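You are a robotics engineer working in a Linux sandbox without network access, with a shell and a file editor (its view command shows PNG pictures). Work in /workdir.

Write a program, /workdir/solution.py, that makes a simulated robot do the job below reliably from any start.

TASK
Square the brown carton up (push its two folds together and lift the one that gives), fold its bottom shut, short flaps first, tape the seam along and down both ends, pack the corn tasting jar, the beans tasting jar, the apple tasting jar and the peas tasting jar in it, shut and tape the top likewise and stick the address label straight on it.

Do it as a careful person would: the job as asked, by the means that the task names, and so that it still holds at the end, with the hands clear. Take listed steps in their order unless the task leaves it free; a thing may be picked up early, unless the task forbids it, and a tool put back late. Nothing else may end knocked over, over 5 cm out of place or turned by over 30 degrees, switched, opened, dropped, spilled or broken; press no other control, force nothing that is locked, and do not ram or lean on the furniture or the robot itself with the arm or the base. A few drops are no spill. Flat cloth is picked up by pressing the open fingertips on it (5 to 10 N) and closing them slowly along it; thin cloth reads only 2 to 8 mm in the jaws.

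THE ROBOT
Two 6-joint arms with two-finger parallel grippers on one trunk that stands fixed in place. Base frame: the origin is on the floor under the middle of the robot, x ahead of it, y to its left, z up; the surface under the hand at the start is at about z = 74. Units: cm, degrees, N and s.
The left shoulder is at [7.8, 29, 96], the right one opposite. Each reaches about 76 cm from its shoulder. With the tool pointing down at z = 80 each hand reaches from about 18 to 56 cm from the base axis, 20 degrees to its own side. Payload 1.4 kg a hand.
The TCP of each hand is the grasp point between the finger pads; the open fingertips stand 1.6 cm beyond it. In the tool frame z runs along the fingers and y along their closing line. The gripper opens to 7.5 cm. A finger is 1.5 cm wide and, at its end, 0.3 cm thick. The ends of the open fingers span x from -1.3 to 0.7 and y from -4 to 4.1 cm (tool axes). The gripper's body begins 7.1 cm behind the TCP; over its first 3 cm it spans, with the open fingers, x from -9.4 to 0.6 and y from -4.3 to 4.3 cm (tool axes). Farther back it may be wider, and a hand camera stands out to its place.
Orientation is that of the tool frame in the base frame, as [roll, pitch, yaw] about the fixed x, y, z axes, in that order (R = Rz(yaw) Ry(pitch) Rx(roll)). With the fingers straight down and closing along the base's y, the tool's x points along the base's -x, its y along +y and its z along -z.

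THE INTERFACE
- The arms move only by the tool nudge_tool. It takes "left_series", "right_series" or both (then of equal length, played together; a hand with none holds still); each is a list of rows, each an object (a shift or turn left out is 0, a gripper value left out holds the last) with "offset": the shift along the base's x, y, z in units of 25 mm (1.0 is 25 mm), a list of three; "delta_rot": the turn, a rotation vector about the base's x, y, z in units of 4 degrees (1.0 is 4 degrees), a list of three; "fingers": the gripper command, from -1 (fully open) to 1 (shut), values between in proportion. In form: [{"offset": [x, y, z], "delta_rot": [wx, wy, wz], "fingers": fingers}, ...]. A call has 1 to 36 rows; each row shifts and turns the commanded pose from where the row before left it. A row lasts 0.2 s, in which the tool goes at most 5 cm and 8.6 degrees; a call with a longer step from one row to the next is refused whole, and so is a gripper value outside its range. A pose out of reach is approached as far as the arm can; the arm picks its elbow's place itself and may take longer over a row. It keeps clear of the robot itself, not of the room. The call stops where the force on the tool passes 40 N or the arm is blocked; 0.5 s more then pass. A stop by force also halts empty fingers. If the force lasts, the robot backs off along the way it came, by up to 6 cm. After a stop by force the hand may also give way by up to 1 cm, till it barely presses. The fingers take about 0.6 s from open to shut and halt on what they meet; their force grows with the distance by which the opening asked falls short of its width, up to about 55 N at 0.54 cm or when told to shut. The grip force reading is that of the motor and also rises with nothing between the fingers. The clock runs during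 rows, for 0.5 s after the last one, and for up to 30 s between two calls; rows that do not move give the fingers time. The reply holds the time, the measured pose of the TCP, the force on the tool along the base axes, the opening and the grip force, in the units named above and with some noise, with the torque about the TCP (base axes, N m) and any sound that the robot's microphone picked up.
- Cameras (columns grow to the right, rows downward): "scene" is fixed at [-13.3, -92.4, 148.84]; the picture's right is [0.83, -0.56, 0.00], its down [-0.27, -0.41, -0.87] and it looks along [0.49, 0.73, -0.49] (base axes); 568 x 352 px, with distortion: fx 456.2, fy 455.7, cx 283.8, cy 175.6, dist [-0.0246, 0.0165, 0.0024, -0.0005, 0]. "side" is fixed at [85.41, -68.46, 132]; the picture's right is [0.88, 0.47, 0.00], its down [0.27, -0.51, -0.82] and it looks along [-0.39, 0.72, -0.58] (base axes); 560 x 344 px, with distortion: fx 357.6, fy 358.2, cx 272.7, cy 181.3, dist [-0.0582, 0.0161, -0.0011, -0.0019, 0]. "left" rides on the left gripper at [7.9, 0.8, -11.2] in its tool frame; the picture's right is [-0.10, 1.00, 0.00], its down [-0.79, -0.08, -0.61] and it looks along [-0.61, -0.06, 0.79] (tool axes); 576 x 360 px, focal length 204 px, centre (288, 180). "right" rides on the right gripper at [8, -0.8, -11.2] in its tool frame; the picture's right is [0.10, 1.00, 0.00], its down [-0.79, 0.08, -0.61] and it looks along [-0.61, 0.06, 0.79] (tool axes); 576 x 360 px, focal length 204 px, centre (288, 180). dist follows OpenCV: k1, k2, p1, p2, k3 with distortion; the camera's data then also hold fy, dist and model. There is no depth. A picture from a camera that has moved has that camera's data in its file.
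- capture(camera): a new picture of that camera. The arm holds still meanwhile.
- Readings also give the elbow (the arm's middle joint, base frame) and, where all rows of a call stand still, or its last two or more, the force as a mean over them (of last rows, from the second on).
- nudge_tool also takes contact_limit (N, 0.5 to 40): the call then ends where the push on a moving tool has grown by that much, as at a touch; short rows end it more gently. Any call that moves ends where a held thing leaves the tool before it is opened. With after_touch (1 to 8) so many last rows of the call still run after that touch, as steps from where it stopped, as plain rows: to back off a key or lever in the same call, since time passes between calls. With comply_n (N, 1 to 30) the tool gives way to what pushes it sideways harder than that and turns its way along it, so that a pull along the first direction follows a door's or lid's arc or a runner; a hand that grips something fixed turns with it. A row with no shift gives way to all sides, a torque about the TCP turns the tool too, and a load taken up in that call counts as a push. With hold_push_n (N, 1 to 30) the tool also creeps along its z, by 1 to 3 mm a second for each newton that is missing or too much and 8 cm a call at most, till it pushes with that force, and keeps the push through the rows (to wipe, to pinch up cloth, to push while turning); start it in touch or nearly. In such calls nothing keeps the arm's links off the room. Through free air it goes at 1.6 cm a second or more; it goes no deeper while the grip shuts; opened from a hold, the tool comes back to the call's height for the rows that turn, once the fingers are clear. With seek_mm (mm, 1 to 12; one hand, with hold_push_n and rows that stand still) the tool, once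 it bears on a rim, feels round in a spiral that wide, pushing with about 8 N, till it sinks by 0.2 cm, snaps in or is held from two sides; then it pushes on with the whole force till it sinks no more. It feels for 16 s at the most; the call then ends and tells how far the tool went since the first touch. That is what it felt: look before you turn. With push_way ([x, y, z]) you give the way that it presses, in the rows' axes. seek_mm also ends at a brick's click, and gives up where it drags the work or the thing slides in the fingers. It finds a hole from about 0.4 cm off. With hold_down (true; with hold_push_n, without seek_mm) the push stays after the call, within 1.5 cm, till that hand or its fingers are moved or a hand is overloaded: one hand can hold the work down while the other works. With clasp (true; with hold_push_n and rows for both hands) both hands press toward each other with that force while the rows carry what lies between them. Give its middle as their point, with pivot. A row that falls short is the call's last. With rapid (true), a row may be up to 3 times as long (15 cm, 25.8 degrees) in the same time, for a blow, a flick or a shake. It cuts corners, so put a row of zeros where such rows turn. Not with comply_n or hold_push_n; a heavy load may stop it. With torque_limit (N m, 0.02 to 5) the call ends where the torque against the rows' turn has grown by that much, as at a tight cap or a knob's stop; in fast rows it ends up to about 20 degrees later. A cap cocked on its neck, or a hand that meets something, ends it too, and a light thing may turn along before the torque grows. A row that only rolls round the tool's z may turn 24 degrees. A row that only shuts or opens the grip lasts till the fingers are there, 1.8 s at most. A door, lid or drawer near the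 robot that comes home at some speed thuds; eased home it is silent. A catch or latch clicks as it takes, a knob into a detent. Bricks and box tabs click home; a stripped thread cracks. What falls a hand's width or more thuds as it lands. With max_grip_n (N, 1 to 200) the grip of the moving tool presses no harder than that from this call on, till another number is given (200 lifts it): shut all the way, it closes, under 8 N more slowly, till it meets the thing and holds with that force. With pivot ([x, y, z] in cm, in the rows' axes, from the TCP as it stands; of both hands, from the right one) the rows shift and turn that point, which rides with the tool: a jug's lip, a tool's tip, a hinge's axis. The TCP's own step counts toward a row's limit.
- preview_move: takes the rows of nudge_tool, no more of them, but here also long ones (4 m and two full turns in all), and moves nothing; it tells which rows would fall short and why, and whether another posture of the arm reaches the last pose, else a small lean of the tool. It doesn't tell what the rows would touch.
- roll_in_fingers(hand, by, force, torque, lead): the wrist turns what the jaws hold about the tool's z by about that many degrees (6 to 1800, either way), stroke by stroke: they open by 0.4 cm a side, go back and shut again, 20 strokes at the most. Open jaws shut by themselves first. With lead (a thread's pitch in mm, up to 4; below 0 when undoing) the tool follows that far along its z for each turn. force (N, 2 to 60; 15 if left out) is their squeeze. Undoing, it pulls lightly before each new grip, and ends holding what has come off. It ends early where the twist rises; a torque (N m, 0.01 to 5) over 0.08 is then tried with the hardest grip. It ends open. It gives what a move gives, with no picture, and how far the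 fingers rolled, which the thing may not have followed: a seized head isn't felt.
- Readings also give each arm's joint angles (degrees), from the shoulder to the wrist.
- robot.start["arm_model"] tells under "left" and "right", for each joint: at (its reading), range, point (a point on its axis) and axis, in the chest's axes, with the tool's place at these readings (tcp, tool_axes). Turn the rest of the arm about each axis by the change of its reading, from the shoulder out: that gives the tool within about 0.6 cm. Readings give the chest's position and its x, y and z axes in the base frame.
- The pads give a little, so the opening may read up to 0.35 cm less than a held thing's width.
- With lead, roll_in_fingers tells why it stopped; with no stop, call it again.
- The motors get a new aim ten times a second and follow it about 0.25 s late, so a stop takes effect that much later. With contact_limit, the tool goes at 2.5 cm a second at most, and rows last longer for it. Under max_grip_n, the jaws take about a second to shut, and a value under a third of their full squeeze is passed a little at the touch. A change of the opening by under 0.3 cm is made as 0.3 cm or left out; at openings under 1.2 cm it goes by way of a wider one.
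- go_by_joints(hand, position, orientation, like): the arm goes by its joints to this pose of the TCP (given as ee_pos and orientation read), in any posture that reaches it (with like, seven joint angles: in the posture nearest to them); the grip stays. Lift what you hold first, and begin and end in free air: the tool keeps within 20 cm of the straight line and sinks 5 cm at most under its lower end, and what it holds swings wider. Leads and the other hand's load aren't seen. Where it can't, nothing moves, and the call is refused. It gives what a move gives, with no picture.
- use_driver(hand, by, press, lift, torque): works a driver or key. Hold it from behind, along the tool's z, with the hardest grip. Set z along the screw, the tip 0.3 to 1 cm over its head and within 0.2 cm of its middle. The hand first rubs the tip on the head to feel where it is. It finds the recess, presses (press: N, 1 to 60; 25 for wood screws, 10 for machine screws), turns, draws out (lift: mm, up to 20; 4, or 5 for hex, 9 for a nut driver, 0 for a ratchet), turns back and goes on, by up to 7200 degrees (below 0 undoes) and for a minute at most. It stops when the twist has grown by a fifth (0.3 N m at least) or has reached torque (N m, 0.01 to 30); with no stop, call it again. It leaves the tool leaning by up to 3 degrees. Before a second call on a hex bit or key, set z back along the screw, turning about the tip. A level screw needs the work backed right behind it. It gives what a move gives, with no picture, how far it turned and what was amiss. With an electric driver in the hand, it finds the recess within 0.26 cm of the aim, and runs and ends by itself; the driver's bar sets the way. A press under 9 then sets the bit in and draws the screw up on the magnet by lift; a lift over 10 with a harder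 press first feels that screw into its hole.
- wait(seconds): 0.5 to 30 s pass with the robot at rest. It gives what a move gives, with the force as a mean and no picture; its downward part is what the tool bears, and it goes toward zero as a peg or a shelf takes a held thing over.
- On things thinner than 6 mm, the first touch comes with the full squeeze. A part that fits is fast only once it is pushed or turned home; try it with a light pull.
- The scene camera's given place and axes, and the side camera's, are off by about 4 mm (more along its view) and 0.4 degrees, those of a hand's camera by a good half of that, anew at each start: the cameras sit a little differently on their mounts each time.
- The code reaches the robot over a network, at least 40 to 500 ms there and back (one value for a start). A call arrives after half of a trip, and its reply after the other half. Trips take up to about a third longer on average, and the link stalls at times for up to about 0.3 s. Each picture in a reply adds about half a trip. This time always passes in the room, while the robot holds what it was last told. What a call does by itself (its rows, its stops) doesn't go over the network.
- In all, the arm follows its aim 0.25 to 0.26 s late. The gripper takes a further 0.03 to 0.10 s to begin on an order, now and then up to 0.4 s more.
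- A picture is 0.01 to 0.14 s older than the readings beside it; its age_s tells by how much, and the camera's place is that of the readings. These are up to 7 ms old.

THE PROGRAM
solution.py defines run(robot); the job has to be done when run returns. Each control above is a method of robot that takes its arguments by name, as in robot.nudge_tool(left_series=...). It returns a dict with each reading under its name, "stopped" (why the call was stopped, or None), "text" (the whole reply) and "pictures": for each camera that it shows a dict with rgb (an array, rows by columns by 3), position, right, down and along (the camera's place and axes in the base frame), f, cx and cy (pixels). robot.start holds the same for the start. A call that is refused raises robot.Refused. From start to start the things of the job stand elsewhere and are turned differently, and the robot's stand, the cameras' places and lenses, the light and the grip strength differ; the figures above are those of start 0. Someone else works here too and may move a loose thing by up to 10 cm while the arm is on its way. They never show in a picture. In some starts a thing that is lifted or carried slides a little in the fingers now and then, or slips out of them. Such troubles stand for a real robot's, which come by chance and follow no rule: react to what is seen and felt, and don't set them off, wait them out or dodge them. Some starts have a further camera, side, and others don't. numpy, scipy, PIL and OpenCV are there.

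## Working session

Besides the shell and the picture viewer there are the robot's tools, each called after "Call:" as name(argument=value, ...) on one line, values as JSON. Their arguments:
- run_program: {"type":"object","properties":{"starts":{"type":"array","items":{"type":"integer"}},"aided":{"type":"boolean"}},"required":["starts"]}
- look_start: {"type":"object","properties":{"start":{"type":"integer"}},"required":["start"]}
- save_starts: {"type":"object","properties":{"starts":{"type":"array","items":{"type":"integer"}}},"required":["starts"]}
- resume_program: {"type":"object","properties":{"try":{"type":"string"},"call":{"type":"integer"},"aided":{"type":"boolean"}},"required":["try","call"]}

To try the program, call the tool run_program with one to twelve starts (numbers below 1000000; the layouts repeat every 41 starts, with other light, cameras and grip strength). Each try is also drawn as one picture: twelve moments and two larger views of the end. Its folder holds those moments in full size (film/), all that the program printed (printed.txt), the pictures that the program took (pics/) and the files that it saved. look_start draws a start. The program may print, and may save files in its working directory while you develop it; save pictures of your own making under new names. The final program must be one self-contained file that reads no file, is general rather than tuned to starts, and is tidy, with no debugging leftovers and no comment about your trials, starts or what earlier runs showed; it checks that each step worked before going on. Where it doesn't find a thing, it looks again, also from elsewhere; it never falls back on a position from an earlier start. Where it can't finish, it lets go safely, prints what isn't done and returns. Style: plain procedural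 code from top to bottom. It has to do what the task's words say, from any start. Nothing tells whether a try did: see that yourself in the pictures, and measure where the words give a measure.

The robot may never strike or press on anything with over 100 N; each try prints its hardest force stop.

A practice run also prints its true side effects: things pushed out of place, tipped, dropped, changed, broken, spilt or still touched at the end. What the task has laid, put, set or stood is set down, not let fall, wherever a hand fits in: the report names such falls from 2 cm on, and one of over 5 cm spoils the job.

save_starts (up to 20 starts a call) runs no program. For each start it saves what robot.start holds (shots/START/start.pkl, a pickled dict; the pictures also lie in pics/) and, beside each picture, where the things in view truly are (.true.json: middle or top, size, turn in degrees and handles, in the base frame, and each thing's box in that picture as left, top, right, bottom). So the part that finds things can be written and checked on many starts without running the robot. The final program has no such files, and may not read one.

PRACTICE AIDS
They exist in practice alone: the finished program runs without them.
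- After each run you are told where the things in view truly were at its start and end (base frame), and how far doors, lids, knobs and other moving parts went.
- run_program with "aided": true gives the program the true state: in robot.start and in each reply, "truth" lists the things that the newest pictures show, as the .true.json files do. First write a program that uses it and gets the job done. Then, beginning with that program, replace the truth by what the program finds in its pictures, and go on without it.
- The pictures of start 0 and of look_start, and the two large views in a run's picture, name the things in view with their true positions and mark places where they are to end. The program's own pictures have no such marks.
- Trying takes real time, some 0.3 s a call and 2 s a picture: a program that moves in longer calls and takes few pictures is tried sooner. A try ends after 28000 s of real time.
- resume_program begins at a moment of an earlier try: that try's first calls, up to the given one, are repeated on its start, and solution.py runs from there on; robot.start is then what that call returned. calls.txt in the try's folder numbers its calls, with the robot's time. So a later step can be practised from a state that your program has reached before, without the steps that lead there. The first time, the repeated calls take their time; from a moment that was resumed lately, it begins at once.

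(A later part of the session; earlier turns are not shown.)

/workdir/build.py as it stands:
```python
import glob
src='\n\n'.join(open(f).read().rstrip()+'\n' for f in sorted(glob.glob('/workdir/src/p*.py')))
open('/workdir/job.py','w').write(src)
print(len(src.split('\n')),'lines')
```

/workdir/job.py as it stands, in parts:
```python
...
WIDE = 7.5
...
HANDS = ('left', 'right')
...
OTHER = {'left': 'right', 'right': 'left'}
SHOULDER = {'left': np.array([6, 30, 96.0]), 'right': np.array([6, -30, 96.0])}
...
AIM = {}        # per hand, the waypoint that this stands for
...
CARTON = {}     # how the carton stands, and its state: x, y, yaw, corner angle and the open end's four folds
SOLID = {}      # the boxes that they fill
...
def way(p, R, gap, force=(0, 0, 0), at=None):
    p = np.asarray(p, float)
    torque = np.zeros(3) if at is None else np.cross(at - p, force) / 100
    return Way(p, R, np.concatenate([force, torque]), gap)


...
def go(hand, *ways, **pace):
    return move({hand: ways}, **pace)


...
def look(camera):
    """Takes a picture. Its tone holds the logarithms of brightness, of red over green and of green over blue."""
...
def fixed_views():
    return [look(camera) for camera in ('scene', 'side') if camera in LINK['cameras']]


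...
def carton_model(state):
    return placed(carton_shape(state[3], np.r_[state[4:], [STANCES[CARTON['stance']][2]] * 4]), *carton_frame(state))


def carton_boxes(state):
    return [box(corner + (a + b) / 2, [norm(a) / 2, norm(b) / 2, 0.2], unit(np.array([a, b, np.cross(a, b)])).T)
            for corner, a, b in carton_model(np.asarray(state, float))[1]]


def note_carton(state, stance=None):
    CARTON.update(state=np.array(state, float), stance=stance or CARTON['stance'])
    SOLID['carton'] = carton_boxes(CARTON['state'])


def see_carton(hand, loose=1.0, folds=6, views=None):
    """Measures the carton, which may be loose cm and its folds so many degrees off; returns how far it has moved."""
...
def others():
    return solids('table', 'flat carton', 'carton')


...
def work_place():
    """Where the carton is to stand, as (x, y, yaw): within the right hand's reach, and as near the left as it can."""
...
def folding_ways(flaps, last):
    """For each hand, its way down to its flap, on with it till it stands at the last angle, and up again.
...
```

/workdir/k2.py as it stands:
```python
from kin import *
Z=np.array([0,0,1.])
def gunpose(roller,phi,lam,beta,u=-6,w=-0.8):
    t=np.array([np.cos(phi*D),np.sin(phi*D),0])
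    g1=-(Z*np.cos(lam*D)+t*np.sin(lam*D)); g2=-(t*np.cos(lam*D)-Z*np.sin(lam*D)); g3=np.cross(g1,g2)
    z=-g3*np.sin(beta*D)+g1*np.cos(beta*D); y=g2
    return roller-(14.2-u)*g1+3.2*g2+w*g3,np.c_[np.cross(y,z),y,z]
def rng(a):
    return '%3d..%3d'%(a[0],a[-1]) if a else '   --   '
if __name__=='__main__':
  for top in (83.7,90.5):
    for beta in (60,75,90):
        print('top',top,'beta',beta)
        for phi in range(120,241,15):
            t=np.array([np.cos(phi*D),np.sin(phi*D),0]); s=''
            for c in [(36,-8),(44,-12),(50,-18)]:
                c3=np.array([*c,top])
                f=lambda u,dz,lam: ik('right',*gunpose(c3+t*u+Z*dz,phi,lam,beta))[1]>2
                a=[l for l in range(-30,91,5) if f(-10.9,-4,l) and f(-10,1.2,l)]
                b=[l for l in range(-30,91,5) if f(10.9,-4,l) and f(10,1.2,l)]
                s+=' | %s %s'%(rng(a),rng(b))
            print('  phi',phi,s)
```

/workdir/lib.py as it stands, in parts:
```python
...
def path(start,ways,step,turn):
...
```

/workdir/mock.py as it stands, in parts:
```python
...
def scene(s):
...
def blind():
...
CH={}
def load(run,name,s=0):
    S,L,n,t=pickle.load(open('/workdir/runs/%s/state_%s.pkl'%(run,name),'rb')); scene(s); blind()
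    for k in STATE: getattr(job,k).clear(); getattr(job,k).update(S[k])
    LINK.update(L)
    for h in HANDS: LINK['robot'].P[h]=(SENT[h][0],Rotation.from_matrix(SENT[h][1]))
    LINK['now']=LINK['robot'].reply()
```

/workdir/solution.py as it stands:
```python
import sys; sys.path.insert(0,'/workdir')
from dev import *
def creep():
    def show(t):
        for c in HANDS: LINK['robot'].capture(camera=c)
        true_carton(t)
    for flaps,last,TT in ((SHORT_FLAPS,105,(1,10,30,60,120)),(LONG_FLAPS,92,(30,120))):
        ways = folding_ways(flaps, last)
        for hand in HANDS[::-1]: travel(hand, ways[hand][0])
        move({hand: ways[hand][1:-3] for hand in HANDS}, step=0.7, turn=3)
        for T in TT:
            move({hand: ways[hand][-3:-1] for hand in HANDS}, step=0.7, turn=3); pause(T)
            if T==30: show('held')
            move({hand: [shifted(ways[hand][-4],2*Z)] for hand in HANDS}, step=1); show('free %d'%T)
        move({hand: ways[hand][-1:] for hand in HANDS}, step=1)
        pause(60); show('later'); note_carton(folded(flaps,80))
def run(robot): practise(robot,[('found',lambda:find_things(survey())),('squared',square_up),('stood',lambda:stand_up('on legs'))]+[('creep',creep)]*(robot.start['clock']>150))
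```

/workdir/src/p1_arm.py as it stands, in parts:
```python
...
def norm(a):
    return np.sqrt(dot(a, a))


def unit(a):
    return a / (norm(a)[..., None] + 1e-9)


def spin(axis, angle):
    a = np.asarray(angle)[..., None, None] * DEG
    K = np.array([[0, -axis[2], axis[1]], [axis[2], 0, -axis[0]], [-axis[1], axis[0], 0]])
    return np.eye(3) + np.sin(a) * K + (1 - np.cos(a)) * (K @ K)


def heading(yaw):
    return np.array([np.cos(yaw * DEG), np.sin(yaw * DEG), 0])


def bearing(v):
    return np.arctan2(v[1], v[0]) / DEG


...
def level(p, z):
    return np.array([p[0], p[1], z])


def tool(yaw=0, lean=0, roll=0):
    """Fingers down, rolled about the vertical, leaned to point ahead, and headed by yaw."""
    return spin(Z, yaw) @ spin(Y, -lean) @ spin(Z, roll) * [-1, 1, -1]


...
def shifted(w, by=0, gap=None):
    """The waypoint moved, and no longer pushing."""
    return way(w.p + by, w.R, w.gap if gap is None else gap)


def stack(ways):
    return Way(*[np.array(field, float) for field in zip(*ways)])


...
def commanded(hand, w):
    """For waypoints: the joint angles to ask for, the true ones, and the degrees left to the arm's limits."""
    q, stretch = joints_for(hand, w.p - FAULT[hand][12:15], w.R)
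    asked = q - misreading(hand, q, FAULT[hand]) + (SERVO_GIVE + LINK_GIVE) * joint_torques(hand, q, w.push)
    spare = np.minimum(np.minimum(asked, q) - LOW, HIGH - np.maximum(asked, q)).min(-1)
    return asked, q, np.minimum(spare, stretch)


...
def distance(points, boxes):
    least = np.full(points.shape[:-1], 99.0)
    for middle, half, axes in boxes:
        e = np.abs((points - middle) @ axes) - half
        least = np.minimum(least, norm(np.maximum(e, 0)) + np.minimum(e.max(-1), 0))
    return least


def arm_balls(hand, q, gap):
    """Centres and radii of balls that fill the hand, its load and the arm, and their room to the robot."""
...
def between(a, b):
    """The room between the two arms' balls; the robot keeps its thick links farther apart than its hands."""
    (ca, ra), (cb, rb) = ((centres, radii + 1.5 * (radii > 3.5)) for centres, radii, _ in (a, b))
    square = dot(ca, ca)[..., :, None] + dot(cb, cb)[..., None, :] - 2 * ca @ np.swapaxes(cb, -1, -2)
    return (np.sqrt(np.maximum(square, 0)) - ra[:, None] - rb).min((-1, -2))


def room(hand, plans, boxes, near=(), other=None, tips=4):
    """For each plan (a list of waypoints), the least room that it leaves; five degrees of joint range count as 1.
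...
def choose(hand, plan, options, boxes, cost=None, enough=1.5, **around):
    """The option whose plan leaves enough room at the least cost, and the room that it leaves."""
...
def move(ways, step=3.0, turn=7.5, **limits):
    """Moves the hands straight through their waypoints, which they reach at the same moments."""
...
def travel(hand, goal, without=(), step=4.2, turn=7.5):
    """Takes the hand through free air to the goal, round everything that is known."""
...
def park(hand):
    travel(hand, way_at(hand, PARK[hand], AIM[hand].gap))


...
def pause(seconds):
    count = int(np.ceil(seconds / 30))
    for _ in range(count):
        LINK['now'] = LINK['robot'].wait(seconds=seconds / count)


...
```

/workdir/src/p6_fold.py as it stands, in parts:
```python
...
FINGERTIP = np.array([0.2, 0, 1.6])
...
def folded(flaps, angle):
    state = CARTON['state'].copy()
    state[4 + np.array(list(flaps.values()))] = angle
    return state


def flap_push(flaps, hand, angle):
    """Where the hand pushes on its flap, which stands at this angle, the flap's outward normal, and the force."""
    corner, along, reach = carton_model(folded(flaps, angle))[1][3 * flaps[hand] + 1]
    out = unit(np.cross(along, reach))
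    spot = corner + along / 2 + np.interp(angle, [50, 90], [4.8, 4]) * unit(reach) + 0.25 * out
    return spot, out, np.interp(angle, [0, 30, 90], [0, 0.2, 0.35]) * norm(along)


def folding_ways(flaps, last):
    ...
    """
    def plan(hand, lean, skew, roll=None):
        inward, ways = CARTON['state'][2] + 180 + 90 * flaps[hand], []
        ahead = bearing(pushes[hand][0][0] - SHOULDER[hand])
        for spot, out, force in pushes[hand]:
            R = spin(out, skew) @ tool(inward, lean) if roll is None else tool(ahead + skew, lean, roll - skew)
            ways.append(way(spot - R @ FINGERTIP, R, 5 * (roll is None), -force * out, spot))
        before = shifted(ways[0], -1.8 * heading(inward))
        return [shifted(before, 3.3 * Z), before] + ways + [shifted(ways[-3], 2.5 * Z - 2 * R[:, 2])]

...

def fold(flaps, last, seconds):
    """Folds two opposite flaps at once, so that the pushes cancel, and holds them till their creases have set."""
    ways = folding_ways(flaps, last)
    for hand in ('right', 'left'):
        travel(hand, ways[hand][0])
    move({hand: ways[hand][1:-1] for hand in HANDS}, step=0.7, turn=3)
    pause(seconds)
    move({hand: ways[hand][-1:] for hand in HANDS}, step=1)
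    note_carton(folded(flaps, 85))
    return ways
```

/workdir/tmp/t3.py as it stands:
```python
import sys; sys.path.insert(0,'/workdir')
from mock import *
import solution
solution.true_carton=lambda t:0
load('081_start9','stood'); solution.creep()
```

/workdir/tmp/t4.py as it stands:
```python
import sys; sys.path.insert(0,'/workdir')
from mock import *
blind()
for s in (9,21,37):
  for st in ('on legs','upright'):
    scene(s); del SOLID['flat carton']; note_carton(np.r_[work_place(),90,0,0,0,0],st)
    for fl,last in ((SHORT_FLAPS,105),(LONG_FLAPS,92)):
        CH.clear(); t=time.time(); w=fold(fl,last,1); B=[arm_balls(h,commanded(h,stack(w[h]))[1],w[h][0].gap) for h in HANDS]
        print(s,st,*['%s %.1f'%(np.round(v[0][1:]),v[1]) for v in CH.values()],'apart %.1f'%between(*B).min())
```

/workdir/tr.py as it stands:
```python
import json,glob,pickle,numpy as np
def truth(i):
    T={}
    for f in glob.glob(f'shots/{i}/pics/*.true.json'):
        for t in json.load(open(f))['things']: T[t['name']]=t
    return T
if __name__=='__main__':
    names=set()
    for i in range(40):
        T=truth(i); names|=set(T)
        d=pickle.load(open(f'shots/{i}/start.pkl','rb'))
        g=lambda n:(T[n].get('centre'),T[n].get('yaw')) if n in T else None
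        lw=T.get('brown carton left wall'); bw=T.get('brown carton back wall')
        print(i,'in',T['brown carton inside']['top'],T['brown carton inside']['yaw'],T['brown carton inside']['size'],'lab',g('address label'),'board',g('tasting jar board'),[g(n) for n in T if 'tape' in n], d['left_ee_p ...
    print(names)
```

```bash
cd /workdir && sed -i 's/for centres, radii, _ in (a, b))/for centres, radii, *_ in (a, b))/' src/p1_arm.py; python3 build.py; python3 tmp/t4.py 2>&1 | tail -12;  python3 tmp/t3.py 2>&1 | tail -2
```

```text
1342 lines
9 on legs [36 60 70] 0.2 [50 18] 0.2 apart 1.0
9 on legs [46  0] 1.6 [46  0] 2.6 apart 3.4
9 upright [36 60 70] 0.9 [42 18] 0.7 apart 1.7
9 upright [46  0] 2.6 [46  0] 2.6 apart 3.4
21 on legs [36 45 70] 1.1 [62  9] 1.3 apart 2.3
21 on legs [46  0] 1.6 [36  0 90] 2.4 apart 4.3
21 upright [28 45 90] 1.3 [58  9] 1.5 apart 2.3
21 upright [46  0] 2.6 [36  0 70] 2.6 apart 4.9
37 on legs [36 45 50] 0.4 [62  9] 1.1 apart 1.9
37 on legs [46  0] 1.6 [54  0] 2.3 apart 4.7
37 upright [20 45 90] 1.6 [54 18] 0.7 apart 2.6
37 upright [46  0] 2.6 [46  0] 2.5 apart 3.4
```

```bash
cd /workdir && python3 - <<'E'
s=open('src/p6_fold.py').read()
a=s.index("    def plan(hand, lean"); b=s.index("def fold(")
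s=s[:a]+'''    def plan(hand, swing, lean, skew, roll=None):
        inward, ways = CARTON['state'][2] + 180 + 90 * flaps[hand], []
        ahead = bearing(pushes[hand][0][0] - SHOULDER[hand])
        last_pose = tool(inward, lean) if roll is None else tool(ahead + skew, lean, roll - skew)
        for (spot, out, force), R in zip(pushes[hand], spin(heading(inward + 90), np.linspace(swing, 0, 8)) @ last_pose):
            R, gap = (spin(out, skew) @ R, 5) if roll is None else (R, 0)
            ways.append(way(spot - R @ FINGERTIP, R, gap, -force * out, spot))
        before = shifted(ways[0], -1.8 * heading(inward))
        return [shifted(before, 3.3 * Z), before] + ways + [shifted(ways[-3], 2.5 * Z - 2 * R[:, 2])]

    def cost(hand, swing, lean, skew, roll=None):
        return (abs(lean - 46) + abs(skew) + swing / 3 if roll is None else lean + swing + 20) / 60

    angles = np.linspace(min(CARTON['state'][4 + k] for k in flaps.values()), last, 8)
    carton = [carton_boxes(folded(flaps, angle)) for angle in np.r_[angles[0], angles[0], np.maximum(angles, 20), 70]]
    pushes = {hand: [flap_push(flaps, hand, angle) for angle in angles] for hand in HANDS}
    ways = {'left': plan('left', 25, 55, 10)}
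    for hand in ('right', 'left'):
        options = list(product([hand], (0, 15, 30), range(38, 63, 4), range(-36, 37, 9)))
        if flaps[hand] < 2:
            options += product([hand], (0, 16), range(12, 53, 8), range(-30, 91, 20), range(-90, 91, 20))
        ways[hand] = plan(*choose(hand, plan, options, others(), cost, near=carton, other=ways[OTHER[hand]])[0])
    return ways


'''+s[b:]
open('src/p6_fold.py','w').write(s)
E
python3 build.py; python3 tmp/t4.py 2>&1 | tail -12;  python3 tmp/t3.py 2>&1 | tail -2
```

```text
1344 lines
  File "/workdir/tmp/t4.py", line 8, in <module>
    CH.clear(); t=time.time(); w=fold(fl,last,1); B=[arm_balls(h,commanded(h,stack(w[h]))[1],w[h][0].gap) for h in HANDS]
                                 ~~~~^^^^^^^^^^^
  File "/workdir/job.py", line 1338, in fold
    travel(hand, ways[hand][0])
    ~~~~~~^^^^^^^^^^^^^^^^^^^^^
  File "/workdir/job.py", line 409, in travel
    need(commanded(hand, goal)[2] > -1, 'a place is out of the %s hand\'s reach' % hand)
    ~~~~^^^^^^^^^^^^^^^^^^^^^^^^^^^^^^^^^^^^^^^^^^^^^^^^^^^^^^^^^^^^^^^^^^^^^^^^^^^^^^^^
  File "/workdir/job.py", line 289, in need
    raise RuntimeError(trouble)
RuntimeError: a place is out of the right hand's reach
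```

```bash
cd /workdir && cat >> mock.py <<'E'
def why(hand,ways,other=None,boxes=None):
    w=stack(ways); _,q,sp=commanded(hand,w); A=arm_balls(hand,q,w.gap); out=['spare',sp.round().astype(int),'own %.1f'%A[2].min(),'box %.1f'%(distance(A[0],boxes or others())-A[1]).min(),'q',q[sp.argmin()].round().astype(int)]
    if other:
        o=stack(other); B=arm_balls(OTHER[hand],commanded(OTHER[hand],o)[1],o.gap); b=between(A,B); k=b.argmin(); f=lambda r:r+1.5*(r>3.5)
        D=norm(A[0][k][:,None]-B[0][min(k,len(other)-1)])-f(A[1])[:,None]-f(B[1]); out+=['apart %.1f'%b.min(),k,*np.unravel_index(D.argmin(),D.shape)]
    print(hand,*out)
E
cat > tmp/t5.py <<'E'
import sys; sys.path.insert(0,'/workdir')
from mock import *
load('081_start9','stood')
for yaw in (4,-10,-25,-45):
    CARTON['state'][2]=yaw; CH.clear(); w=folding_ways(SHORT_FLAPS,105); print(yaw,*CH.values())
    for h in HANDS: why(h,w[h],w[OTHER[h]])
E
python3 tmp/t5.py
```

```text
4 (('right', 16, 36, 70, 70), np.float64(0.43234168026168507)) (('left', 15, 50, 9), np.float64(0.5068238316982938))
left spare [24 32 33 32 31 30 29 27 26 26 17] own 4.5 box 22.2 q [ 66  43  56  67 134  74] apart 1.3 0 34 38
right spare [29 37 40 38 36 35 34 34 33 31 24] own 8.9 box 18.8 q [ 17  29  74  64  56 -75] apart 1.3 0 38 34
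-10 (('right', 0, 28, 50, 70), np.float64(1.3286718204381127)) (('left', 0, 46, 0), np.float64(1.7184937295513236))
left spare [40 47 48 49 50 51 52 52 53 53 48] own 5.1 box 20.4 q [ 68  19  87  45 128  48] apart 2.5 7 34 36
right spare [14 23 26 28 30 33 36 39 42 44 30] own 8.6 box 20.1 q [ 18  40  48  74  68 -71] apart 2.5 7 36 34
-25 (('right', 0, 20, 30, 30), np.float64(1.9015284929687337)) (('left', 0, 46, 0), np.float64(2.2339227226775042))
left spare [55 60 61 62 62 63 63 64 64 64 62] own 6.5 box 18.8 q [ 62   8 103  29 116  28] apart 4.3 7 34 36
right spare [10 20 23 25 27 30 33 36 38 40 27] own 8.4 box 20.8 q [ 18  44  41  78  79 -31] apart 4.3 7 36 34
-45 (('right', 0, 12, 30, 70), np.float64(1.6682114286782332)) (('left', 0, 54, 0), np.float64(1.7770338924801246))
left spare [53 47 51 54 56 57 57 56 55 54 57] own 8.4 box 15.0 q [ 51  -2 128   0  95   3] apart 2.8 7 18 28
right spare [ 9 18 19 20 22 24 27 30 32 34 20] own 9.0 box 21.8 q [ 19  34  57  79  84 -68] apart 2.8 7 28 18
```

```bash
cd /workdir && cat tape.py; grep -n -i -l "tape" runs/*/solution.py 2>/dev/null | tail -3; ls runs/06*_start0 | head -20 | tr '\n' ' '
```

```text
from lib import *
from k2 import gunpose
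def tape(O,yaw,top,leave,hold,dy=0.0,depth=3.6,lam0=19):
    "O middle, yaw: azimuth of the far end"
    f=dirn(yaw); side=np.cross(Z,f); phi=yaw+180; C=np.array([O[0],O[1],top])+dy*side
    p0,R0=gunpose(np.zeros(3),phi,0,60); arm=R0.T@(-p0); mass=R0.T@(Z*10+f*5-p0)
    def roller():
        p,R=pose('right'); d=p+R@arm-C; return np.array([d@f,d@side,d[2]])
    off=np.zeros(3)
    def G(s,z,lam,H=0,V=0):
        r=C+(s+off[0])*f+off[1]*side+(z+off[2])*Z; p,R=gunpose(r,phi,lam,60)
        return pressing('right',*pressing('right',p,R,4.3*Z,at=p+R@mass),H*f+V*Z,at=r)
    tq=lambda: np.array(S['r']['right_wrist_torque'])@side
    def log(t): print(t,roller().round(1),'tq %.2f'%tq(),'Fz %d'%force('right')[2],'L %d'%force('left')[2],'rip'*heard('rip'),'snap'*heard('snap'))
    go('right',G(14,-depth,lam0),step=1,turn=3); go('right',G(13,-depth,lam0),step=0.3)
    off+=np.array([13,0,-depth])-roller(); print('off',off)
    go('right',G(13,-depth,lam0),step=0.3); t0=tq(); log('free')
    H=0
    go('right',G(11.1,-depth,lam0),step=0.3); log('at')
    for k in range(8):
        got=(t0-tq())/0.205
        if got>4.5 or H<-8: break
        H-=np.clip(5.2-got,1,2.5); go('right',G(11.1,-depth,lam0,H),step=0.3,turn=1); log('H%.1f'%H)
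    go('right',G(11.1,-1,lam0,H,1.5),step=0.3); log('up'); wall=roller()[0]; z=-1
    for k in range(10):
        z+=0.4; go('right',G(11.1,z,lam0,H,1.5),step=0.4)
        if wall-roller()[0]>0.3: break
    log('z%.1f'%z); r=roller(); d=np.clip(wall-r[0],0,1.2); level=r[2]-np.sqrt(1.44-(1.2-d)**2); print('level',level,'wall',wall)
    off[2]+=level+0.35
    for k in range(3):
        go('right',G(wall-1,1.4,lam0,-3,-1),G(wall-2.2,1.3,lam0+1,-2,-5),G(wall-3.5,1.2,lam0+3,-1.5,-8),step=0.3,turn=1.5); log('over')
        if roller()[0]<wall-2: break
        off[2]+=0.35
    else: raise RuntimeError('not over')
    leave(); s=wall-15.5
    go('right',G(s,1.2,47,-1.5,-8),step=0.4,turn=2); log('top')
    hold(); s-=1.5
    go('right',G(s,1.2,48,-1.5,-7),step=0.4,turn=2); log('top'); z0=roller()[2]
    for k in range(12):
        s-=0.5; go('right',G(s,1.2,48,-1.5,-7),step=0.5)
        if z0-roller()[2]>0.4: break
    log('s%.1f'%s); e=wall-22.2
    for k in range(3):
        r=roller(); off[0]+=0.7*(e-1.0-r[0]) if k else 0; off[2]+=0.7*(-2.4-r[2]) if k else 0
        go('right',G(e-1.0,-2.4,48),step=0.4,turn=1.5); log('low')
        if abs(roller()[2]+2.4)<0.4: break
    t0=tq(); H=0
    go('right',G(e,-2.4,48),step=0.3); log('at')
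    for k in range(8):
        got=(tq()-t0)/0.16
        if got>4.5 or H>8: break
        H+=np.clip(5.2-got,1,2.5); go('right',G(e,-2.4,48,H,-1),step=0.3,turn=1); log('H%.1f'%H)
    go('right',G(e,-3.6,48,H,-1.5),step=0.3,turn=1.5); log('down')
    go('right',G(e,-5.0,48,H,-1.5),step=0.3,turn=1.5); log('down')
    for lam in range(45,26,-3):
        go('right',G(e,-5.0,lam,H-1,-1.5),step=0.4,turn=1.5); log('lam%d'%lam)
        if heard('snap'): break
    go('right',G(e,-5.0,lam),G(e-2.5,-5,lam),G(e-2.5,4,lam),step=0.8,turn=2); log('off')
runs/052_start13/solution.py
runs/053_start13/solution.py
runs/054_start13/solution.py
runs/067_start0: calls.txt film film.png pics printed.txt solution.py survey.pkl  runs/068_start0: calls.txt film film.png pics printed.txt solution.py state_found.pkl  runs/069_start0: calls.txt 
```

```bash
cd /workdir && grep -A8 "def gunpose" k2.py; cat runs/054_start13/solution.py | cut -c1-220; grep -v -e NOTE runs/054_start13/printed.txt | cut -c1-110 | head -50
```

```text
def gunpose(roller,phi,lam,beta,u=-6,w=-0.8):
    t=np.array([np.cos(phi*D),np.sin(phi*D),0])
    g1=-(Z*np.cos(lam*D)+t*np.sin(lam*D)); g2=-(t*np.cos(lam*D)-Z*np.sin(lam*D)); g3=np.cross(g1,g2)
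    z=-g3*np.sin(beta*D)+g1*np.cos(beta*D); y=g2
    return roller-(14.2-u)*g1+3.2*g2+w*g3,np.c_[np.cross(y,z),y,z]
def rng(a):
    return '%3d..%3d'%(a[0],a[-1]) if a else '   --   '
if __name__=='__main__':
  for top in (83.7,90.5):
import sys; sys.path.insert(0,'/workdir')
from lib import *
from flip import *
def run(robot):
    init(robot)
    c=np.array([40.4,-43.9,76.9]); A=rz(-4)
    h=c+A@[-6,-1.85,-0.8]; R=tool(-4,30)
    jgo(right=[(h+Z*22,R)],turn=6)
    go('right',(h+Z*3,R),step=2); go('right',(h,R),step=0.5); print(brief('right')); grip('right',-0.3,5); print(brief('right'))
    go('right',(h-R[:,2]*10,R),step=1.5); jgo(right=[([30,-30,96],tool(20,30))])
    O,a,b,c=carton('a'); print(S['truth'].get('red tape gun'))
    jgo(right=[([29,-22,86],tool(35,40,0))]); cap('right'); jgo(right=[([30,-30,96],tool(20,30))])
    quarter(O,az(-a),np.array([41,-7,83.7]),0)
    O,a,b,c=carton('b'); cap('left'); cap('right')
    quarter(O,az(c)+180,np.array([41,-7,78.7]),0)
    carton('c')
r p[ 33.1 -45.1  76.8] F[ 0. -0. -4.]
r p[ 34.  -45.3  77.1] F[ 0.  1. -1.]
a O [ 47.4 -11.1  85.4] a [-1.   -0.02  0.  ] c [-0. -0. -1.] sh 87 B: l94 r93 f90 b90 T: f2
{'name': 'red tape gun', 'centre': [38.9, -43.6, 76.9], 'size': [30.7, 12.5, 5.8], 'yaw': -1.0, 'tilt': 0, 'fo
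l p[46.3 -2.5 85.8] F[-1.  3.  1.] r p[ 46.5 -19.4  86.8] F[-0. -2.  1.]
l p[46.3 -2.5 85.7] F[-0.  6. -1.] r p[ 46.5 -19.1  86.8] F[ 1. -6.  1.]
up O [44.8 -8.9 90.4] a [-1.    0.03  0.04] c [-0.04  0.02 -1.  ] sh 87 B: l94 r93 f90 b90 T: f1 b0
turned O [42.2 -9.7 85.4] a [-1.   -0.03 -0.  ] c [ 0. -0. -1.] sh 87 B: l94 r92 f90 b90 T: f1 b0
l p[44.7 -2.2 93. ] F[-3.  1.  3.] r p[ 44.5 -16.6  93.5] F[-2.  0.  0.]
down O [42.1 -7.4 85. ] a [-1.   -0.03  0.  ] c [-0. -0. -1.] sh 87 B: l94 r92 f90 b90 T: f21 b-19
l p[43.5 -3.2 90.2] F[ 0.  1. 25.] r p[ 42.9 -13.6  91.3] F[-4. -6. 25.]
b O [41.7 -3.  86.6] a [-1.   -0.03  0.  ] c [ 0.01 -0.36 -0.93] sh 87 B: l94 r92 f90 b90 T: f12 b-7
Traceback (most recent call last):
  File "solution.py", line 15, in run
    quarter(O,az(c)+180,np.array([41,-7,78.7]),0)
    ~~~~~~~^^^^^^^^^^^^^^^^^^^^^^^^^^^^^^^^^^^^^^
  File "/workdir/flip.py", line 11, in quarter
    jgo(left=[P('left',O+Z*3,yaw,th,4)],right=[P('right',O+Z*3,yaw,th,4)],f={'left':-1,'right':-1})
    ~~~^^^^^^^^^^^^^^^^^^^^^^^^^^^^^^^^^^^^^^^^^^^^^^^^^^^^^^^^^^^^^^^^^^^^^^^^^^^^^^^^^^^^^^^^^^^^
  File "/workdir/lib.py", line 63, in jgo
    return play({h:jpath(h,S['cmd'][h],w,step,turn) for h,w in ways.items()},f)
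                   ~~~~~^^^^^^^^^^^^^^^^^^^^^^^^^^^
  File "/workdir/lib.py", line 55, in jpath
    if m<0: raise RuntimeError('jreach %s %s %s'%(h,p,q))
            ^^^^^^^^^^^^^^^^^^^^^^^^^^^^^^^^^^^^^^^^^^^^^
RuntimeError: jreach left [29.56 -4.32 89.92] None
```

Call:
resume_program(try="081_start9", call=88, aided=true)

```text
start 9: the program ran to its end; ended at 497 s after 44 calls; force stops 1, the hardest at 42 N; side effects: gift front bottom is still touched; gift back bottom is still touched; picture: runs/088_start9/film.png
truly, at the start (base frame, cm): corn tasting jar middle [33.4, 30.4, 77.9], turned -100.0 degrees; brown carton inside top [35.9, -7.3, 81.1], turned -117.0 degrees; beans tasting jar middle [31.9, 21.5, 77.9], turned -100.0 degrees; apple tasting jar middle [41.9, 28.9, 77.9], turned -100.0 degrees; peas tasting jar middle [40.4, 20.1, 77.9], turned -100.0 degrees; address label middle [51.4, 14.8, 81.5], turned -93.0 degrees; brown carton left bottom flap middle [33.9, -3.1, 74.8], turned to 0.0 degrees (shut 90.0, open 0.0); brown carton front bottom flap middle [32.3, -5.4, 74.2], turned to 0.0 degrees (shut 90.0, open 0.0); brown carton left wall middle [40.7, -6.6, 74.8], turned to 2.0 degrees (shut 90.0, open 0.0); brown carton back bottom flap middle [26.1, -17.4, 75.0], turned to 0.0 degrees (shut 90.0, open 0.0); brown carton right bottom flap middle [25.2, -20.1, 74.4], turned to -0.0 degrees (shut 90.0, open 0.0); brown carton back wall middle [33.3, -21.1, 75.0], turned to 178.0 degrees (shut 90.0, open 0.0); tasting jar board middle [36.9, 25.2, 74.4], turned -100.0 degrees; brown carton left top flap middle [47.4, -10.1, 74.8], turned to 0.0 degrees (shut 90.0, open 0.0); brown carton front top flap middle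 [46.5, -12.7, 74.2], turned to 0.0 degrees (shut 90.0, open 0.0); brown carton right wall middle [32.0, -23.6, 74.4], turned to 2.0 degrees (shut 90.0, open 0.0)
truly, at the end (base frame, cm): brown carton middle [32.9, -3.5, 85.4], turned -172.0 degrees; corn tasting jar middle [33.4, 30.4, 77.9], turned -100.0 degrees; beans tasting jar middle [31.9, 21.5, 77.9], turned -100.0 degrees; apple tasting jar middle [41.9, 28.9, 77.9], turned -100.0 degrees; peas tasting jar middle [40.4, 20.1, 77.9], turned -100.0 degrees; address label middle [51.4, 14.8, 81.5], turned -93.0 degrees; brown carton front bottom flap middle [32.9, -3.7, 93.4], turned to 2.5 degrees (shut 90.0, open 0.0); brown carton back bottom flap middle [34.5, -17.2, 93.4], turned to 2.2 degrees (shut 90.0, open 0.0); brown carton left bottom flap middle [42.1, -9.2, 92.9], turned to 19.6 degrees (shut 90.0, open 0.0); brown carton back wall middle [34.5, -17.3, 85.4], turned to 91.8 degrees (shut 90.0, open 0.0); brown carton left wall middle [43.3, -9.0, 85.5], turned to 88.2 degrees (shut 90.0, open 0.0); brown carton right bottom flap middle [27.1, -11.4, 91.2], turned to 61.3 degrees (shut 90.0, open 0.0); brown carton left top flap middle [43.2, -9.0, 77.8], turned to 1.2 degrees (shut 90.0, open 0.0); brown carton back top flap middle [34.5, -17.2, 77.4], turned to 1.3 degrees (shut 90.0, open 0.0); brown carton right wall middle [24.1, -11.8, 85.4], turned to 88.2 degrees (shut 90.0, open 0.0); brown carton right top flap middle [24.1, -11.8, 77.8], turned to 0.0 degrees (shut 90.0, open 0.0)
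truly, parts that move: brown carton left bottom flap turns from 90 (shut) to 0 (open) degrees: 0 at the start, 0 to 43.3 on the way, 19.6 at the end; brown carton front bottom flap turns from 90 (shut) to 0 (open) degrees: 0 at the start, 0 to 2.5 on the way, 2.5 at the end; brown carton left wall turns from 90 (shut) to 0 (open) degrees: 2 at the start, 2 to 89.7 on the way, 88.2 at the end; brown carton back bottom flap turns from 90 (shut) to 0 (open) degrees: 0 at the start, -6 to 2.2 on the way, 2.2 at the end; brown carton right bottom flap turns from 90 (shut) to 0 (open) degrees: -0 at the start, -0 to 108.1 on the way, 61.3 at the end; brown carton back wall turns from 90 (shut) to 0 (open) degrees: 178 at the start, 90.3 to 178 on the way, 91.8 at the end; brown carton left top flap turns from 90 (shut) to 0 (open) degrees: 0 at the start, 0 to 1.3 on the way, 1.2 at the end; brown carton front top flap turns from 90 (shut) to 0 (open) degrees: 0 at the start, 0 to 2.8 on the way, 0.2 at the end
free 1 n96 t178 est 41.4 -9.5 y4 s90 1 0 1 -5 | true d-3.6 -0.3 0.1 r0 0 -1 s86 20 0 68 -6
free 10 n101 t193 est 41.4 -9.5 y4 s90 1 0 1 -5 | true d-4.1 -0.3 0.1 r0 0 -2 s87 20 0 61 -6
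held n105 t226 est 41.4 -9.5 y4 s90 1 0 1 -5 | true d-5.0 0.3 0.1 r0 0 0 s87 20 0 95 -6
free 30 n108 t229 est 41.4 -9.5 y4 s90 1 0 1 -5 | true d-5.1 0.1 0.1 r0 0 1 s87 20 0 61 -6
free 60 n114 t294 est 41.4 -9.5 y4 s90 1 0 1 -5 | true d-6.5 0.3 0.1 r0 0 3 s87 20 0 61 -6
free 120 n122 t422 est 41.4 -9.5 y4 s90 1 0 1 -5 | true d-7.8 0.3 0.1 r0 0 4 s87 20 0 61 -6
later n127 t485 est 41.4 -9.5 y4 s90 1 0 1 -5 | true d-7.8 0.3 0.1 r0 0 4 s87 20 0 61 -6
  STOP 130 stopped in row 18 (right hand): the force on the tool passed its limit at 42 N (
  NOTE 130 stops so far: 1, the hardest at 42 N
FAILED creep n130 RuntimeError('a move was cut short') [('move', 344), ('need', 289)]
end n132 t496 est 41.4 -9.5 y4 s90 80 0 80 -5 | true d-7.7 -0.9 0.1 r0 0 4 s88 20 2 61 2
```

```bash
cd /workdir && cat > src/p6_fold.py <<'E'
# ---------------------------------------------------------------- folding the flaps

FINGERTIP = np.array([0.2, 0, 1.6])
FAR, LEFT, NEAR, RIGHT = range(4)


def folded(flap, angle):
    state = CARTON['state'].copy()
    state[4 + flap] = angle
    return state


def flap_spot(flap, angle, out_from_hinge, aside=0):
    """A spot on the outside of the flap at this angle, the flap's normal, and the force that folds it there."""
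    corner, along, reach = carton_model(folded(flap, angle))[1][3 * flap + 1]
    out = unit(np.cross(along, reach))
    spot = corner + along / 2 + aside * unit(along) + out_from_hinge * unit(reach) + 0.2 * out
    return spot, out, -np.interp(angle, [0, 20, 90], [0, 0.6, 1.4]) * norm(along) / max(out_from_hinge, 1) * out


def pushing_ways(hand, flap, last, lever, other):
    """The hand's way down to the flap, on with it to the last angle, and off; and the room that it leaves.

    Spread fingers keep the carton from turning or racking; a hand that cannot reach so pushes with shut ones.
    """
    def plan(swing, lean, skew, roll=None):
        last_pose, ways = tool(inward, lean) if roll is None else tool(ahead + skew, lean, roll - skew), []
        for (spot, out, force), R in zip(spots, spin(heading(inward + 90), np.linspace(swing, 0, 8)) @ last_pose):
            R, gap = (spin(out, skew) @ R, 5) if roll is None else (R, 0)
            ways.append(way(spot - R @ FINGERTIP, R, gap, force, spot))
        before = shifted(ways[0], -1.8 * heading(inward))
        return [shifted(before, 3.3 * Z), before] + ways + [shifted(ways[-1], 2 * Z - 4 * heading(inward))]

    def cost(swing, lean, skew, roll=None):
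        return (abs(lean - 46) + abs(skew) + swing / 3 if roll is None else lean + 30) / 60

    angles = np.linspace(CARTON['state'][4 + flap], last, 8)
    spots = [flap_spot(flap, angle, lever) for angle in angles]
    inward, ahead = CARTON['state'][2] + 180 + 90 * flap, bearing(spots[0][0] - SHOULDER[hand])
    carton = [carton_boxes(folded(flap, angle)) for angle in np.r_[angles[0], angles[0], np.maximum(angles, 25), last]]
    options = list(product((0, 15, 30), range(38, 71, 4), range(-36, 37, 9) if flap % 2 else (-8, 0, 8)))
    if flap == LEFT:
        options += product([0], range(12, 53, 8), range(-30, 91, 20), range(-90, 91, 20))
    grip, spare = choose(hand, plan, options, others(), cost, near=carton, other=other[:1] * 9 + other[-1:] * 2)
    return plan(*grip), spare


def spanning_ways():
    """The open right hand's way to back the far wall, and its way on the far flap till it spans both short ones."""
    def plan(swing, lean):
        def at(spot, share):
            R = spin(heading(yaw + 90), -share * swing) @ tool(yaw + 90, lean)
            return way(spot[0] - R @ (FINGERTIP - 3.85 * Y), R, WIDE, spot[2], spot[0])

        ways = [at(spot, share) for spot, share in zip(spots, np.r_[1, 0.3, np.linspace(0.8, 0, 7)])]
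        return [shifted(w, 1.5 * heading(yaw)) for w in ways[:2]] + ways[1:2] + [shifted(ways[2], heading(yaw))] + ways[2:]

    yaw, angles = CARTON['state'][2], np.linspace(CARTON['state'][4 + FAR], 94, 7)
    spots = [flap_spot(FAR, 0, 8), flap_spot(FAR, 0, -0.3)] + [flap_spot(FAR, angle, 5.7, -3.8) for angle in angles]
    grip, _ = choose('right', plan, product(range(0, 41, 5), (0, 6, 12)), others(), lambda swing, lean: (swing - lean) / 60)
    return plan(*grip)[:3], plan(*grip)[3:]


def fold_short_flaps():
    """Leaves the right hand holding both down."""
    backing, spanning = spanning_ways()
    near = pushing_ways('left', NEAR, 100, 3, [backing[-1], spanning[-1]])[0]
    travel('right', backing[0])
    go('right', *backing[1:], step=1)
    travel('left', near[0])
    backed = [way(*backing[-1][:2], WIDE, -0.7 * level(w.push, 0)) for w in near[1:-1]]
    move({'left': near[1:-1], 'right': backed}, step=0.6, turn=3)
    note_carton(folded(NEAR, 100))
    go('right', backing[1], spanning[0], step=1)
    see_carton('right', 0.7, 6, [look(hand) for hand in HANDS] + fixed_views())
    go('right', *spanning_ways()[1], step=0.6, turn=3)
    pause(5)
    go('left', shifted(near[-2], Z), near[-1], step=0.8)
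    note_carton(np.r_[CARTON['state'][:4], 92, CARTON['state'][5], 92, CARTON['state'][7]])


def fold_shut():
    fold_short_flaps()
    ways = {}
    for hand, flap in (('left', LEFT), ('right', RIGHT)):
        travel(hand, pushing_ways(hand, flap, 92, 4.3, [AIM[OTHER[hand]]])[0][0])
        see_carton(hand, 0.7, 6, [look(hand) for hand in HANDS] + fixed_views())
        ways[hand] = pushing_ways(hand, flap, 92, 4.3, [AIM[OTHER[hand]]])[0]
        go(hand, *ways[hand][:-1], step=0.6, turn=3)
        note_carton(folded(flap, 90))
        if hand == 'left':
            go('right', shifted(AIM['right'], 8.5 * Z - 2 * AIM['right'].R[:, 2] * [1, 1, 0]), step=1.5)
    pause(10)
    move({hand: [shifted(ways[hand][k], Z) for k in (-2, -5)] + ways[hand][:1] for hand in HANDS}, step=1)
    note_carton(np.r_[CARTON['state'][:4], 85, 55, 85, 55])
    park('left')
    see_carton('right', 0.7, [3, 10, 3, 10])
E
python3 build.py; cat > tmp/t4.py <<'E'
import sys; sys.path.insert(0,'/workdir')
from mock import *
blind()
for s,dy in ((9,0),(9,-14),(21,0),(37,0)):
  for st in ('on legs','upright'):
    scene(s); del SOLID['flat carton']; note_carton(np.r_[work_place()+dy*Z,90,0,0,0,0],st); L=[]; c0=job.choose
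    def ch(*a,**k):
        r=c0(*a,**k); L.append(r); return r
    job.choose=ch; e=''
    try: fold_shut()
    except RuntimeError as x: e=str(x)+str([f.name+':%d'%f.lineno for f in traceback.extract_tb(x.__traceback__)[1:-1]])
    job.choose=c0; print(s,dy,st,*['%s %.1f'%v for v in L[:2]+L[4::2]],e)
E
python3 tmp/t4.py 2>&1 | tail -12
```

```text
1380 lines
9 0 on legs (15, 12) 4.1 (0, 66, 8) -2.7 (0, 70, 0) 1.0 (0, 46, 0) 1.9 
9 0 upright (10, 12) 5.6 (15, 46, 8) -1.9 (0, 70, 0) 1.0 (0, 46, 0) 2.8 
9 -14 on legs (15, 12) 4.6 (0, 62, 0) 0.8 (0, 70, 0) 1.0 (0, 46, 0) 2.8 
9 -14 upright (10, 12) 6.0 (0, 46, -8) -1.0 (0, 70, 0) 1.0 (0, 46, 0) 2.8 
21 0 on legs (15, 12) 4.1 (0, 58, 8) -2.0 (0, 70, 0) 1.0 (0, 46, 0) 1.9 
21 0 upright (10, 12) 5.6 (0, 70, 8) 0.3 (0, 44, -30, 70) 1.5 (0, 46, 0) 2.8 
37 0 on legs (15, 12) 4.1 (0, 58, 8) -2.3 (0, 70, 0) 1.0 (0, 46, 0) 1.9 
37 0 upright (10, 12) 5.6 (0, 70, 8) -0.3 (0, 44, -30, 50) 1.6 (0, 46, 0) 2.8 
```

```bash
cd /workdir && sed -i 's/range(-36, 37, 9) if flap % 2 else (-8, 0, 8)))/range(-36, 37, 9)))/; s/@ R, 5) if roll/@ R, 4.5) if roll/' src/p6_fold.py; python3 build.py; python3 tmp/t4.py 2>&1 | tail -12; cat > tmp/t5.py <<'E'
import sys; sys.path.insert(0,'/workdir')
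from mock import *
load('081_start9','stood')
b,s=spanning_ways(); n,r=pushing_ways('left',NEAR,100,3,[b[-1],s[-1]]); print(r); why('left',n,[b[-1]]*9+[s[-1]]*2)
n,r=pushing_ways('left',LEFT,92,4.3,[s[-1]]); print(r); why('left',n,[s[-1]])
E
python3 tmp/t5.py
```

```text
1380 lines
9 0 on legs (15, 12) 4.1 (0, 46, 18) -2.5 (0, 70, 0) 1.1 (0, 46, 0) 1.9 
9 0 upright (10, 12) 5.6 (15, 54, 18) -1.2 the left hand finds no free way['fold_shut:1368', 'travel:414']
9 -14 on legs (15, 12) 4.6 (0, 62, 0) 0.8 (0, 70, 0) 1.1 (0, 46, 0) 2.8 
9 -14 upright (10, 12) 6.0 (0, 46, -9) -1.1 (0, 70, 0) 1.1 (0, 46, 0) 2.8 
21 0 on legs (15, 12) 4.1 (0, 58, 9) -1.9 (0, 70, 0) 1.1 (0, 46, 0) 1.9 
21 0 upright (10, 12) 5.6 (0, 70, 9) 0.5 the left hand finds no free way['fold_shut:1368', 'travel:414']
37 0 on legs (15, 12) 4.1 (15, 54, 18) -1.6 a place is out of the left hand's reach['fold_shut:1365', 'fold_short_flaps:1354', 'move:343', 'send:308']
37 0 upright (10, 12) 5.6 (30, 66, 18) 0.4 the left hand finds no free way['fold_shut:1368', 'travel:414']
-2.0674936098011782
left spare [40 47 48 46 41 35 27 19 10  2 -6] own 4.7 box 22.3 q [ 70  57  38  90 136  93] apart -1.3 8 35 38
1.126374527154126
left spare [33 33 35 36 37 37 38 39 39 39 35] own 9.2 box 8.1 q [ 25  14 112   1  35 -32] apart 1.9 7 7 18
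```

```bash
cd /workdir && cat > tmp/t5.py <<'E'
import sys; sys.path.insert(0,'/workdir')
from mock import *
scene(9)
def gw(O,yaw,top,s,z,lam,beta=30):
    f=heading(yaw); g1=f*np.sin(lam*DEG)-Z*np.cos(lam*DEG); g2=f*np.cos(lam*DEG)+Z*np.sin(lam*DEG); G=np.c_[g1,g2,np.cross(g1,g2)]
    return way(level(O,top)+s*f+z*Z-G@[20.2,-3.2,0.8],G@tool(0,beta),2)
K=[(14,-5,15),(11.1,1.4,15),(7.5,1.2,18),(-4.4,1.2,47),(-12.1,-2.4,48),(-11.1,-5,48),(-11.1,-5,30),(-13.6,-5,35),(-13.6,4,35)]
for beta in (30,45):
  print('beta',beta,'  yaw 15,0,-15..-90')
  for O in ([36,-9],[41.5,-9.5],[47,-9],[36,-20],[41,-20],[46,-21],[51,-20]):
    print(O,*['|'.join('%4.1f'%room('right',[[gw(O,y,top,*k,beta) for k in K]],SOLID['table'])[0] for top in (90.1,83.45)) for y in range(15,-91,-15)],sep='  ')
E
python3 tmp/t5.py
```

```text
beta 30   yaw 15,0,-15..-90
[36, -9]  -1.3|-1.8  -2.5|-6.6  -6.8|-6.8  -9.4|-9.4  -11.9|-11.9  -11.3|-11.3  -12.3|-12.3  -10.8|-10.8
[41.5, -9.5]  -3.1| 1.4   0.2|-3.0  -4.8|-4.8  -7.4|-7.4  -9.8|-9.8  -12.4|-12.4  -12.1|-12.1  -12.1|-12.1
[47, -9]  -10.2|-6.6  -0.3|-0.4  -3.6|-3.6  -6.2|-6.2  -8.4|-8.4  -10.8|-10.8  -12.3|-12.3  -12.2|-12.2
[36, -20]  -8.6|-5.4  -8.8|-5.7  -11.6|-11.6  -9.4|-9.4  -11.6|-11.6  -11.9|-11.9  -11.2|-11.2  -12.2|-12.2
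[41, -20]  -7.4|-4.9  -4.3|-1.4  -1.5|-5.7  -6.1|-6.1  -8.8|-8.8  -11.3|-11.3  -11.8|-11.8  -11.4|-11.4
[46, -21]  -12.0|-8.4  -3.9|-0.2   1.4|-2.7  -4.3|-4.3  -7.1|-7.1  -9.4|-9.4  -12.0|-12.0  -11.9|-11.9
[51, -20]  -18.7|-15.7  -10.0|-6.3  -0.1|-0.4  -3.6|-3.6  -6.2|-6.2  -8.4|-8.4  -10.8|-10.8  -12.3|-12.3
beta 45   yaw 15,0,-15..-90
[36, -9]   0.8|-3.1  -6.4|-6.4  -10.2|-10.2  -12.0|-12.0  -11.9|-11.9  -10.4|-10.4  -12.2|-12.2  -13.8|-10.9
[41.5, -9.5]  -3.1| 0.7  -1.3|-2.2  -6.4|-6.4  -10.0|-10.0  -12.2|-12.2  -10.8|-10.8  -12.0|-12.0  -14.8|-11.8
[47, -9]  -10.5|-5.3  -3.2| 0.2  -4.4|-4.4  -8.0|-8.0  -11.2|-11.2  -11.5|-11.5  -12.0|-12.0  -17.8|-14.8
[36, -20]  -8.2|-5.3  -8.8|-6.3  -10.1|-10.1  -11.3|-11.3  -11.4|-11.4  -9.2|-9.2  -9.9|-9.9  -12.0|-12.0
[41, -20]  -6.1|-4.7  -2.8|-2.0  -5.1|-5.1  -9.6|-9.6  -12.2|-12.2  -11.8|-11.8  -9.4|-9.4  -11.6|-11.6
[46, -21]  -10.7|-5.4  -4.2| 0.7  -0.1|-2.6  -5.7|-5.7  -9.5|-9.5  -12.2|-12.2  -11.5|-11.5  -12.2|-12.2
[51, -20]  -17.2|-12.4  -10.3|-5.1  -3.0| 0.2  -4.5|-4.5  -8.1|-8.1  -11.3|-11.3  -11.6|-11.6  -12.1|-12.1
```

```bash
cd /workdir && cat > tmp/t5.py <<'E'
import sys; sys.path.insert(0,'/workdir')
from mock import *
blind()
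for s in (9,21):
  for st in ('on legs','upright'):
    scene(s); del SOLID['flat carton']; W=work_place(); print(s,st,end=': ')
    for dy in (-15,-25,-35,-45,-60):
        note_carton(np.r_[W+dy*Z,90,0,0,0,0],st); CH.clear(); b,sp=spanning_ways(); r=[list(CH.values())[0][1]]
        r.append(pushing_ways('left',NEAR,100,3,[b[-1],sp[-1]])[1]); note_carton(np.r_[W+dy*Z,90,92,0,92,0]); CH.clear()
        l,x=pushing_ways('left',LEFT,92,3.5,[sp[-1]]); r.append(x); g=list(CH.values())[0][0]; note_carton(folded(LEFT,90)); r.append(pushing_ways('right',RIGHT,92,3.5,[l[-2]])[1])
        print(dy,np.round(r,1),g,end=' | ')
    print()
E
python3 tmp/t5.py
```

```text
9 on legs: -15 [4.6 0.8 1.6 2.5] (0, 70, 0) | -25 [3.  1.1 1.4 2.5] (0, 66, 0) | -35 [1.8 1.2 1.9 2.5] (0, 44, -30, 70) | -45 [2.2 1.2 1.5 2.5] (0, 44, -30, 70) | -60 [2.1 1.2 0.7 2.5] (0, 52, -30, 70) | 
9 upright: -15 [ 6.  -0.9  1.4  2.5] (0, 66, 0) | -25 [3.1 0.4 1.6 2.5] (0, 36, -30, 70) | -35 [3.8 1.2 1.9 2.5] (0, 44, -30, 70) | -45 [4.5 1.2 1.5 2.5] (0, 44, -30, 70) | -60 [5.3 1.2 0.7 2.5] (0, 52, -30, 70) | 
21 on legs: -15 [4.6 1.2 1.7 2.5] (0, 52, -30, 70) | -25 [3.  1.2 1.2 2.5] (0, 52, -30, 70) | -35 [1.8 1.2 0.7 2.5] (0, 52, -30, 90) | -45 [ 2.2  1.2 -0.8  1.5] (0, 52, -10, 90) | -60 [ 2.1  1.2 -1.9 -0.7] (0, 52, -10, 90) | 
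21 upright: -15 [6.  1.2 2.  2.5] (0, 44, -30, 70) | -25 [3.1 1.2 1.6 2.5] (0, 52, -30, 70) | -35 [3.8 0.2 1.5 2.5] (0, 52, -30, 70) | -45 [4.5 0.2 0.3 2.4] (0, 52, -30, 90) | -60 [ 5.3  0.2 -1.8  1.6] (0, 52, -30, 90) | 
```

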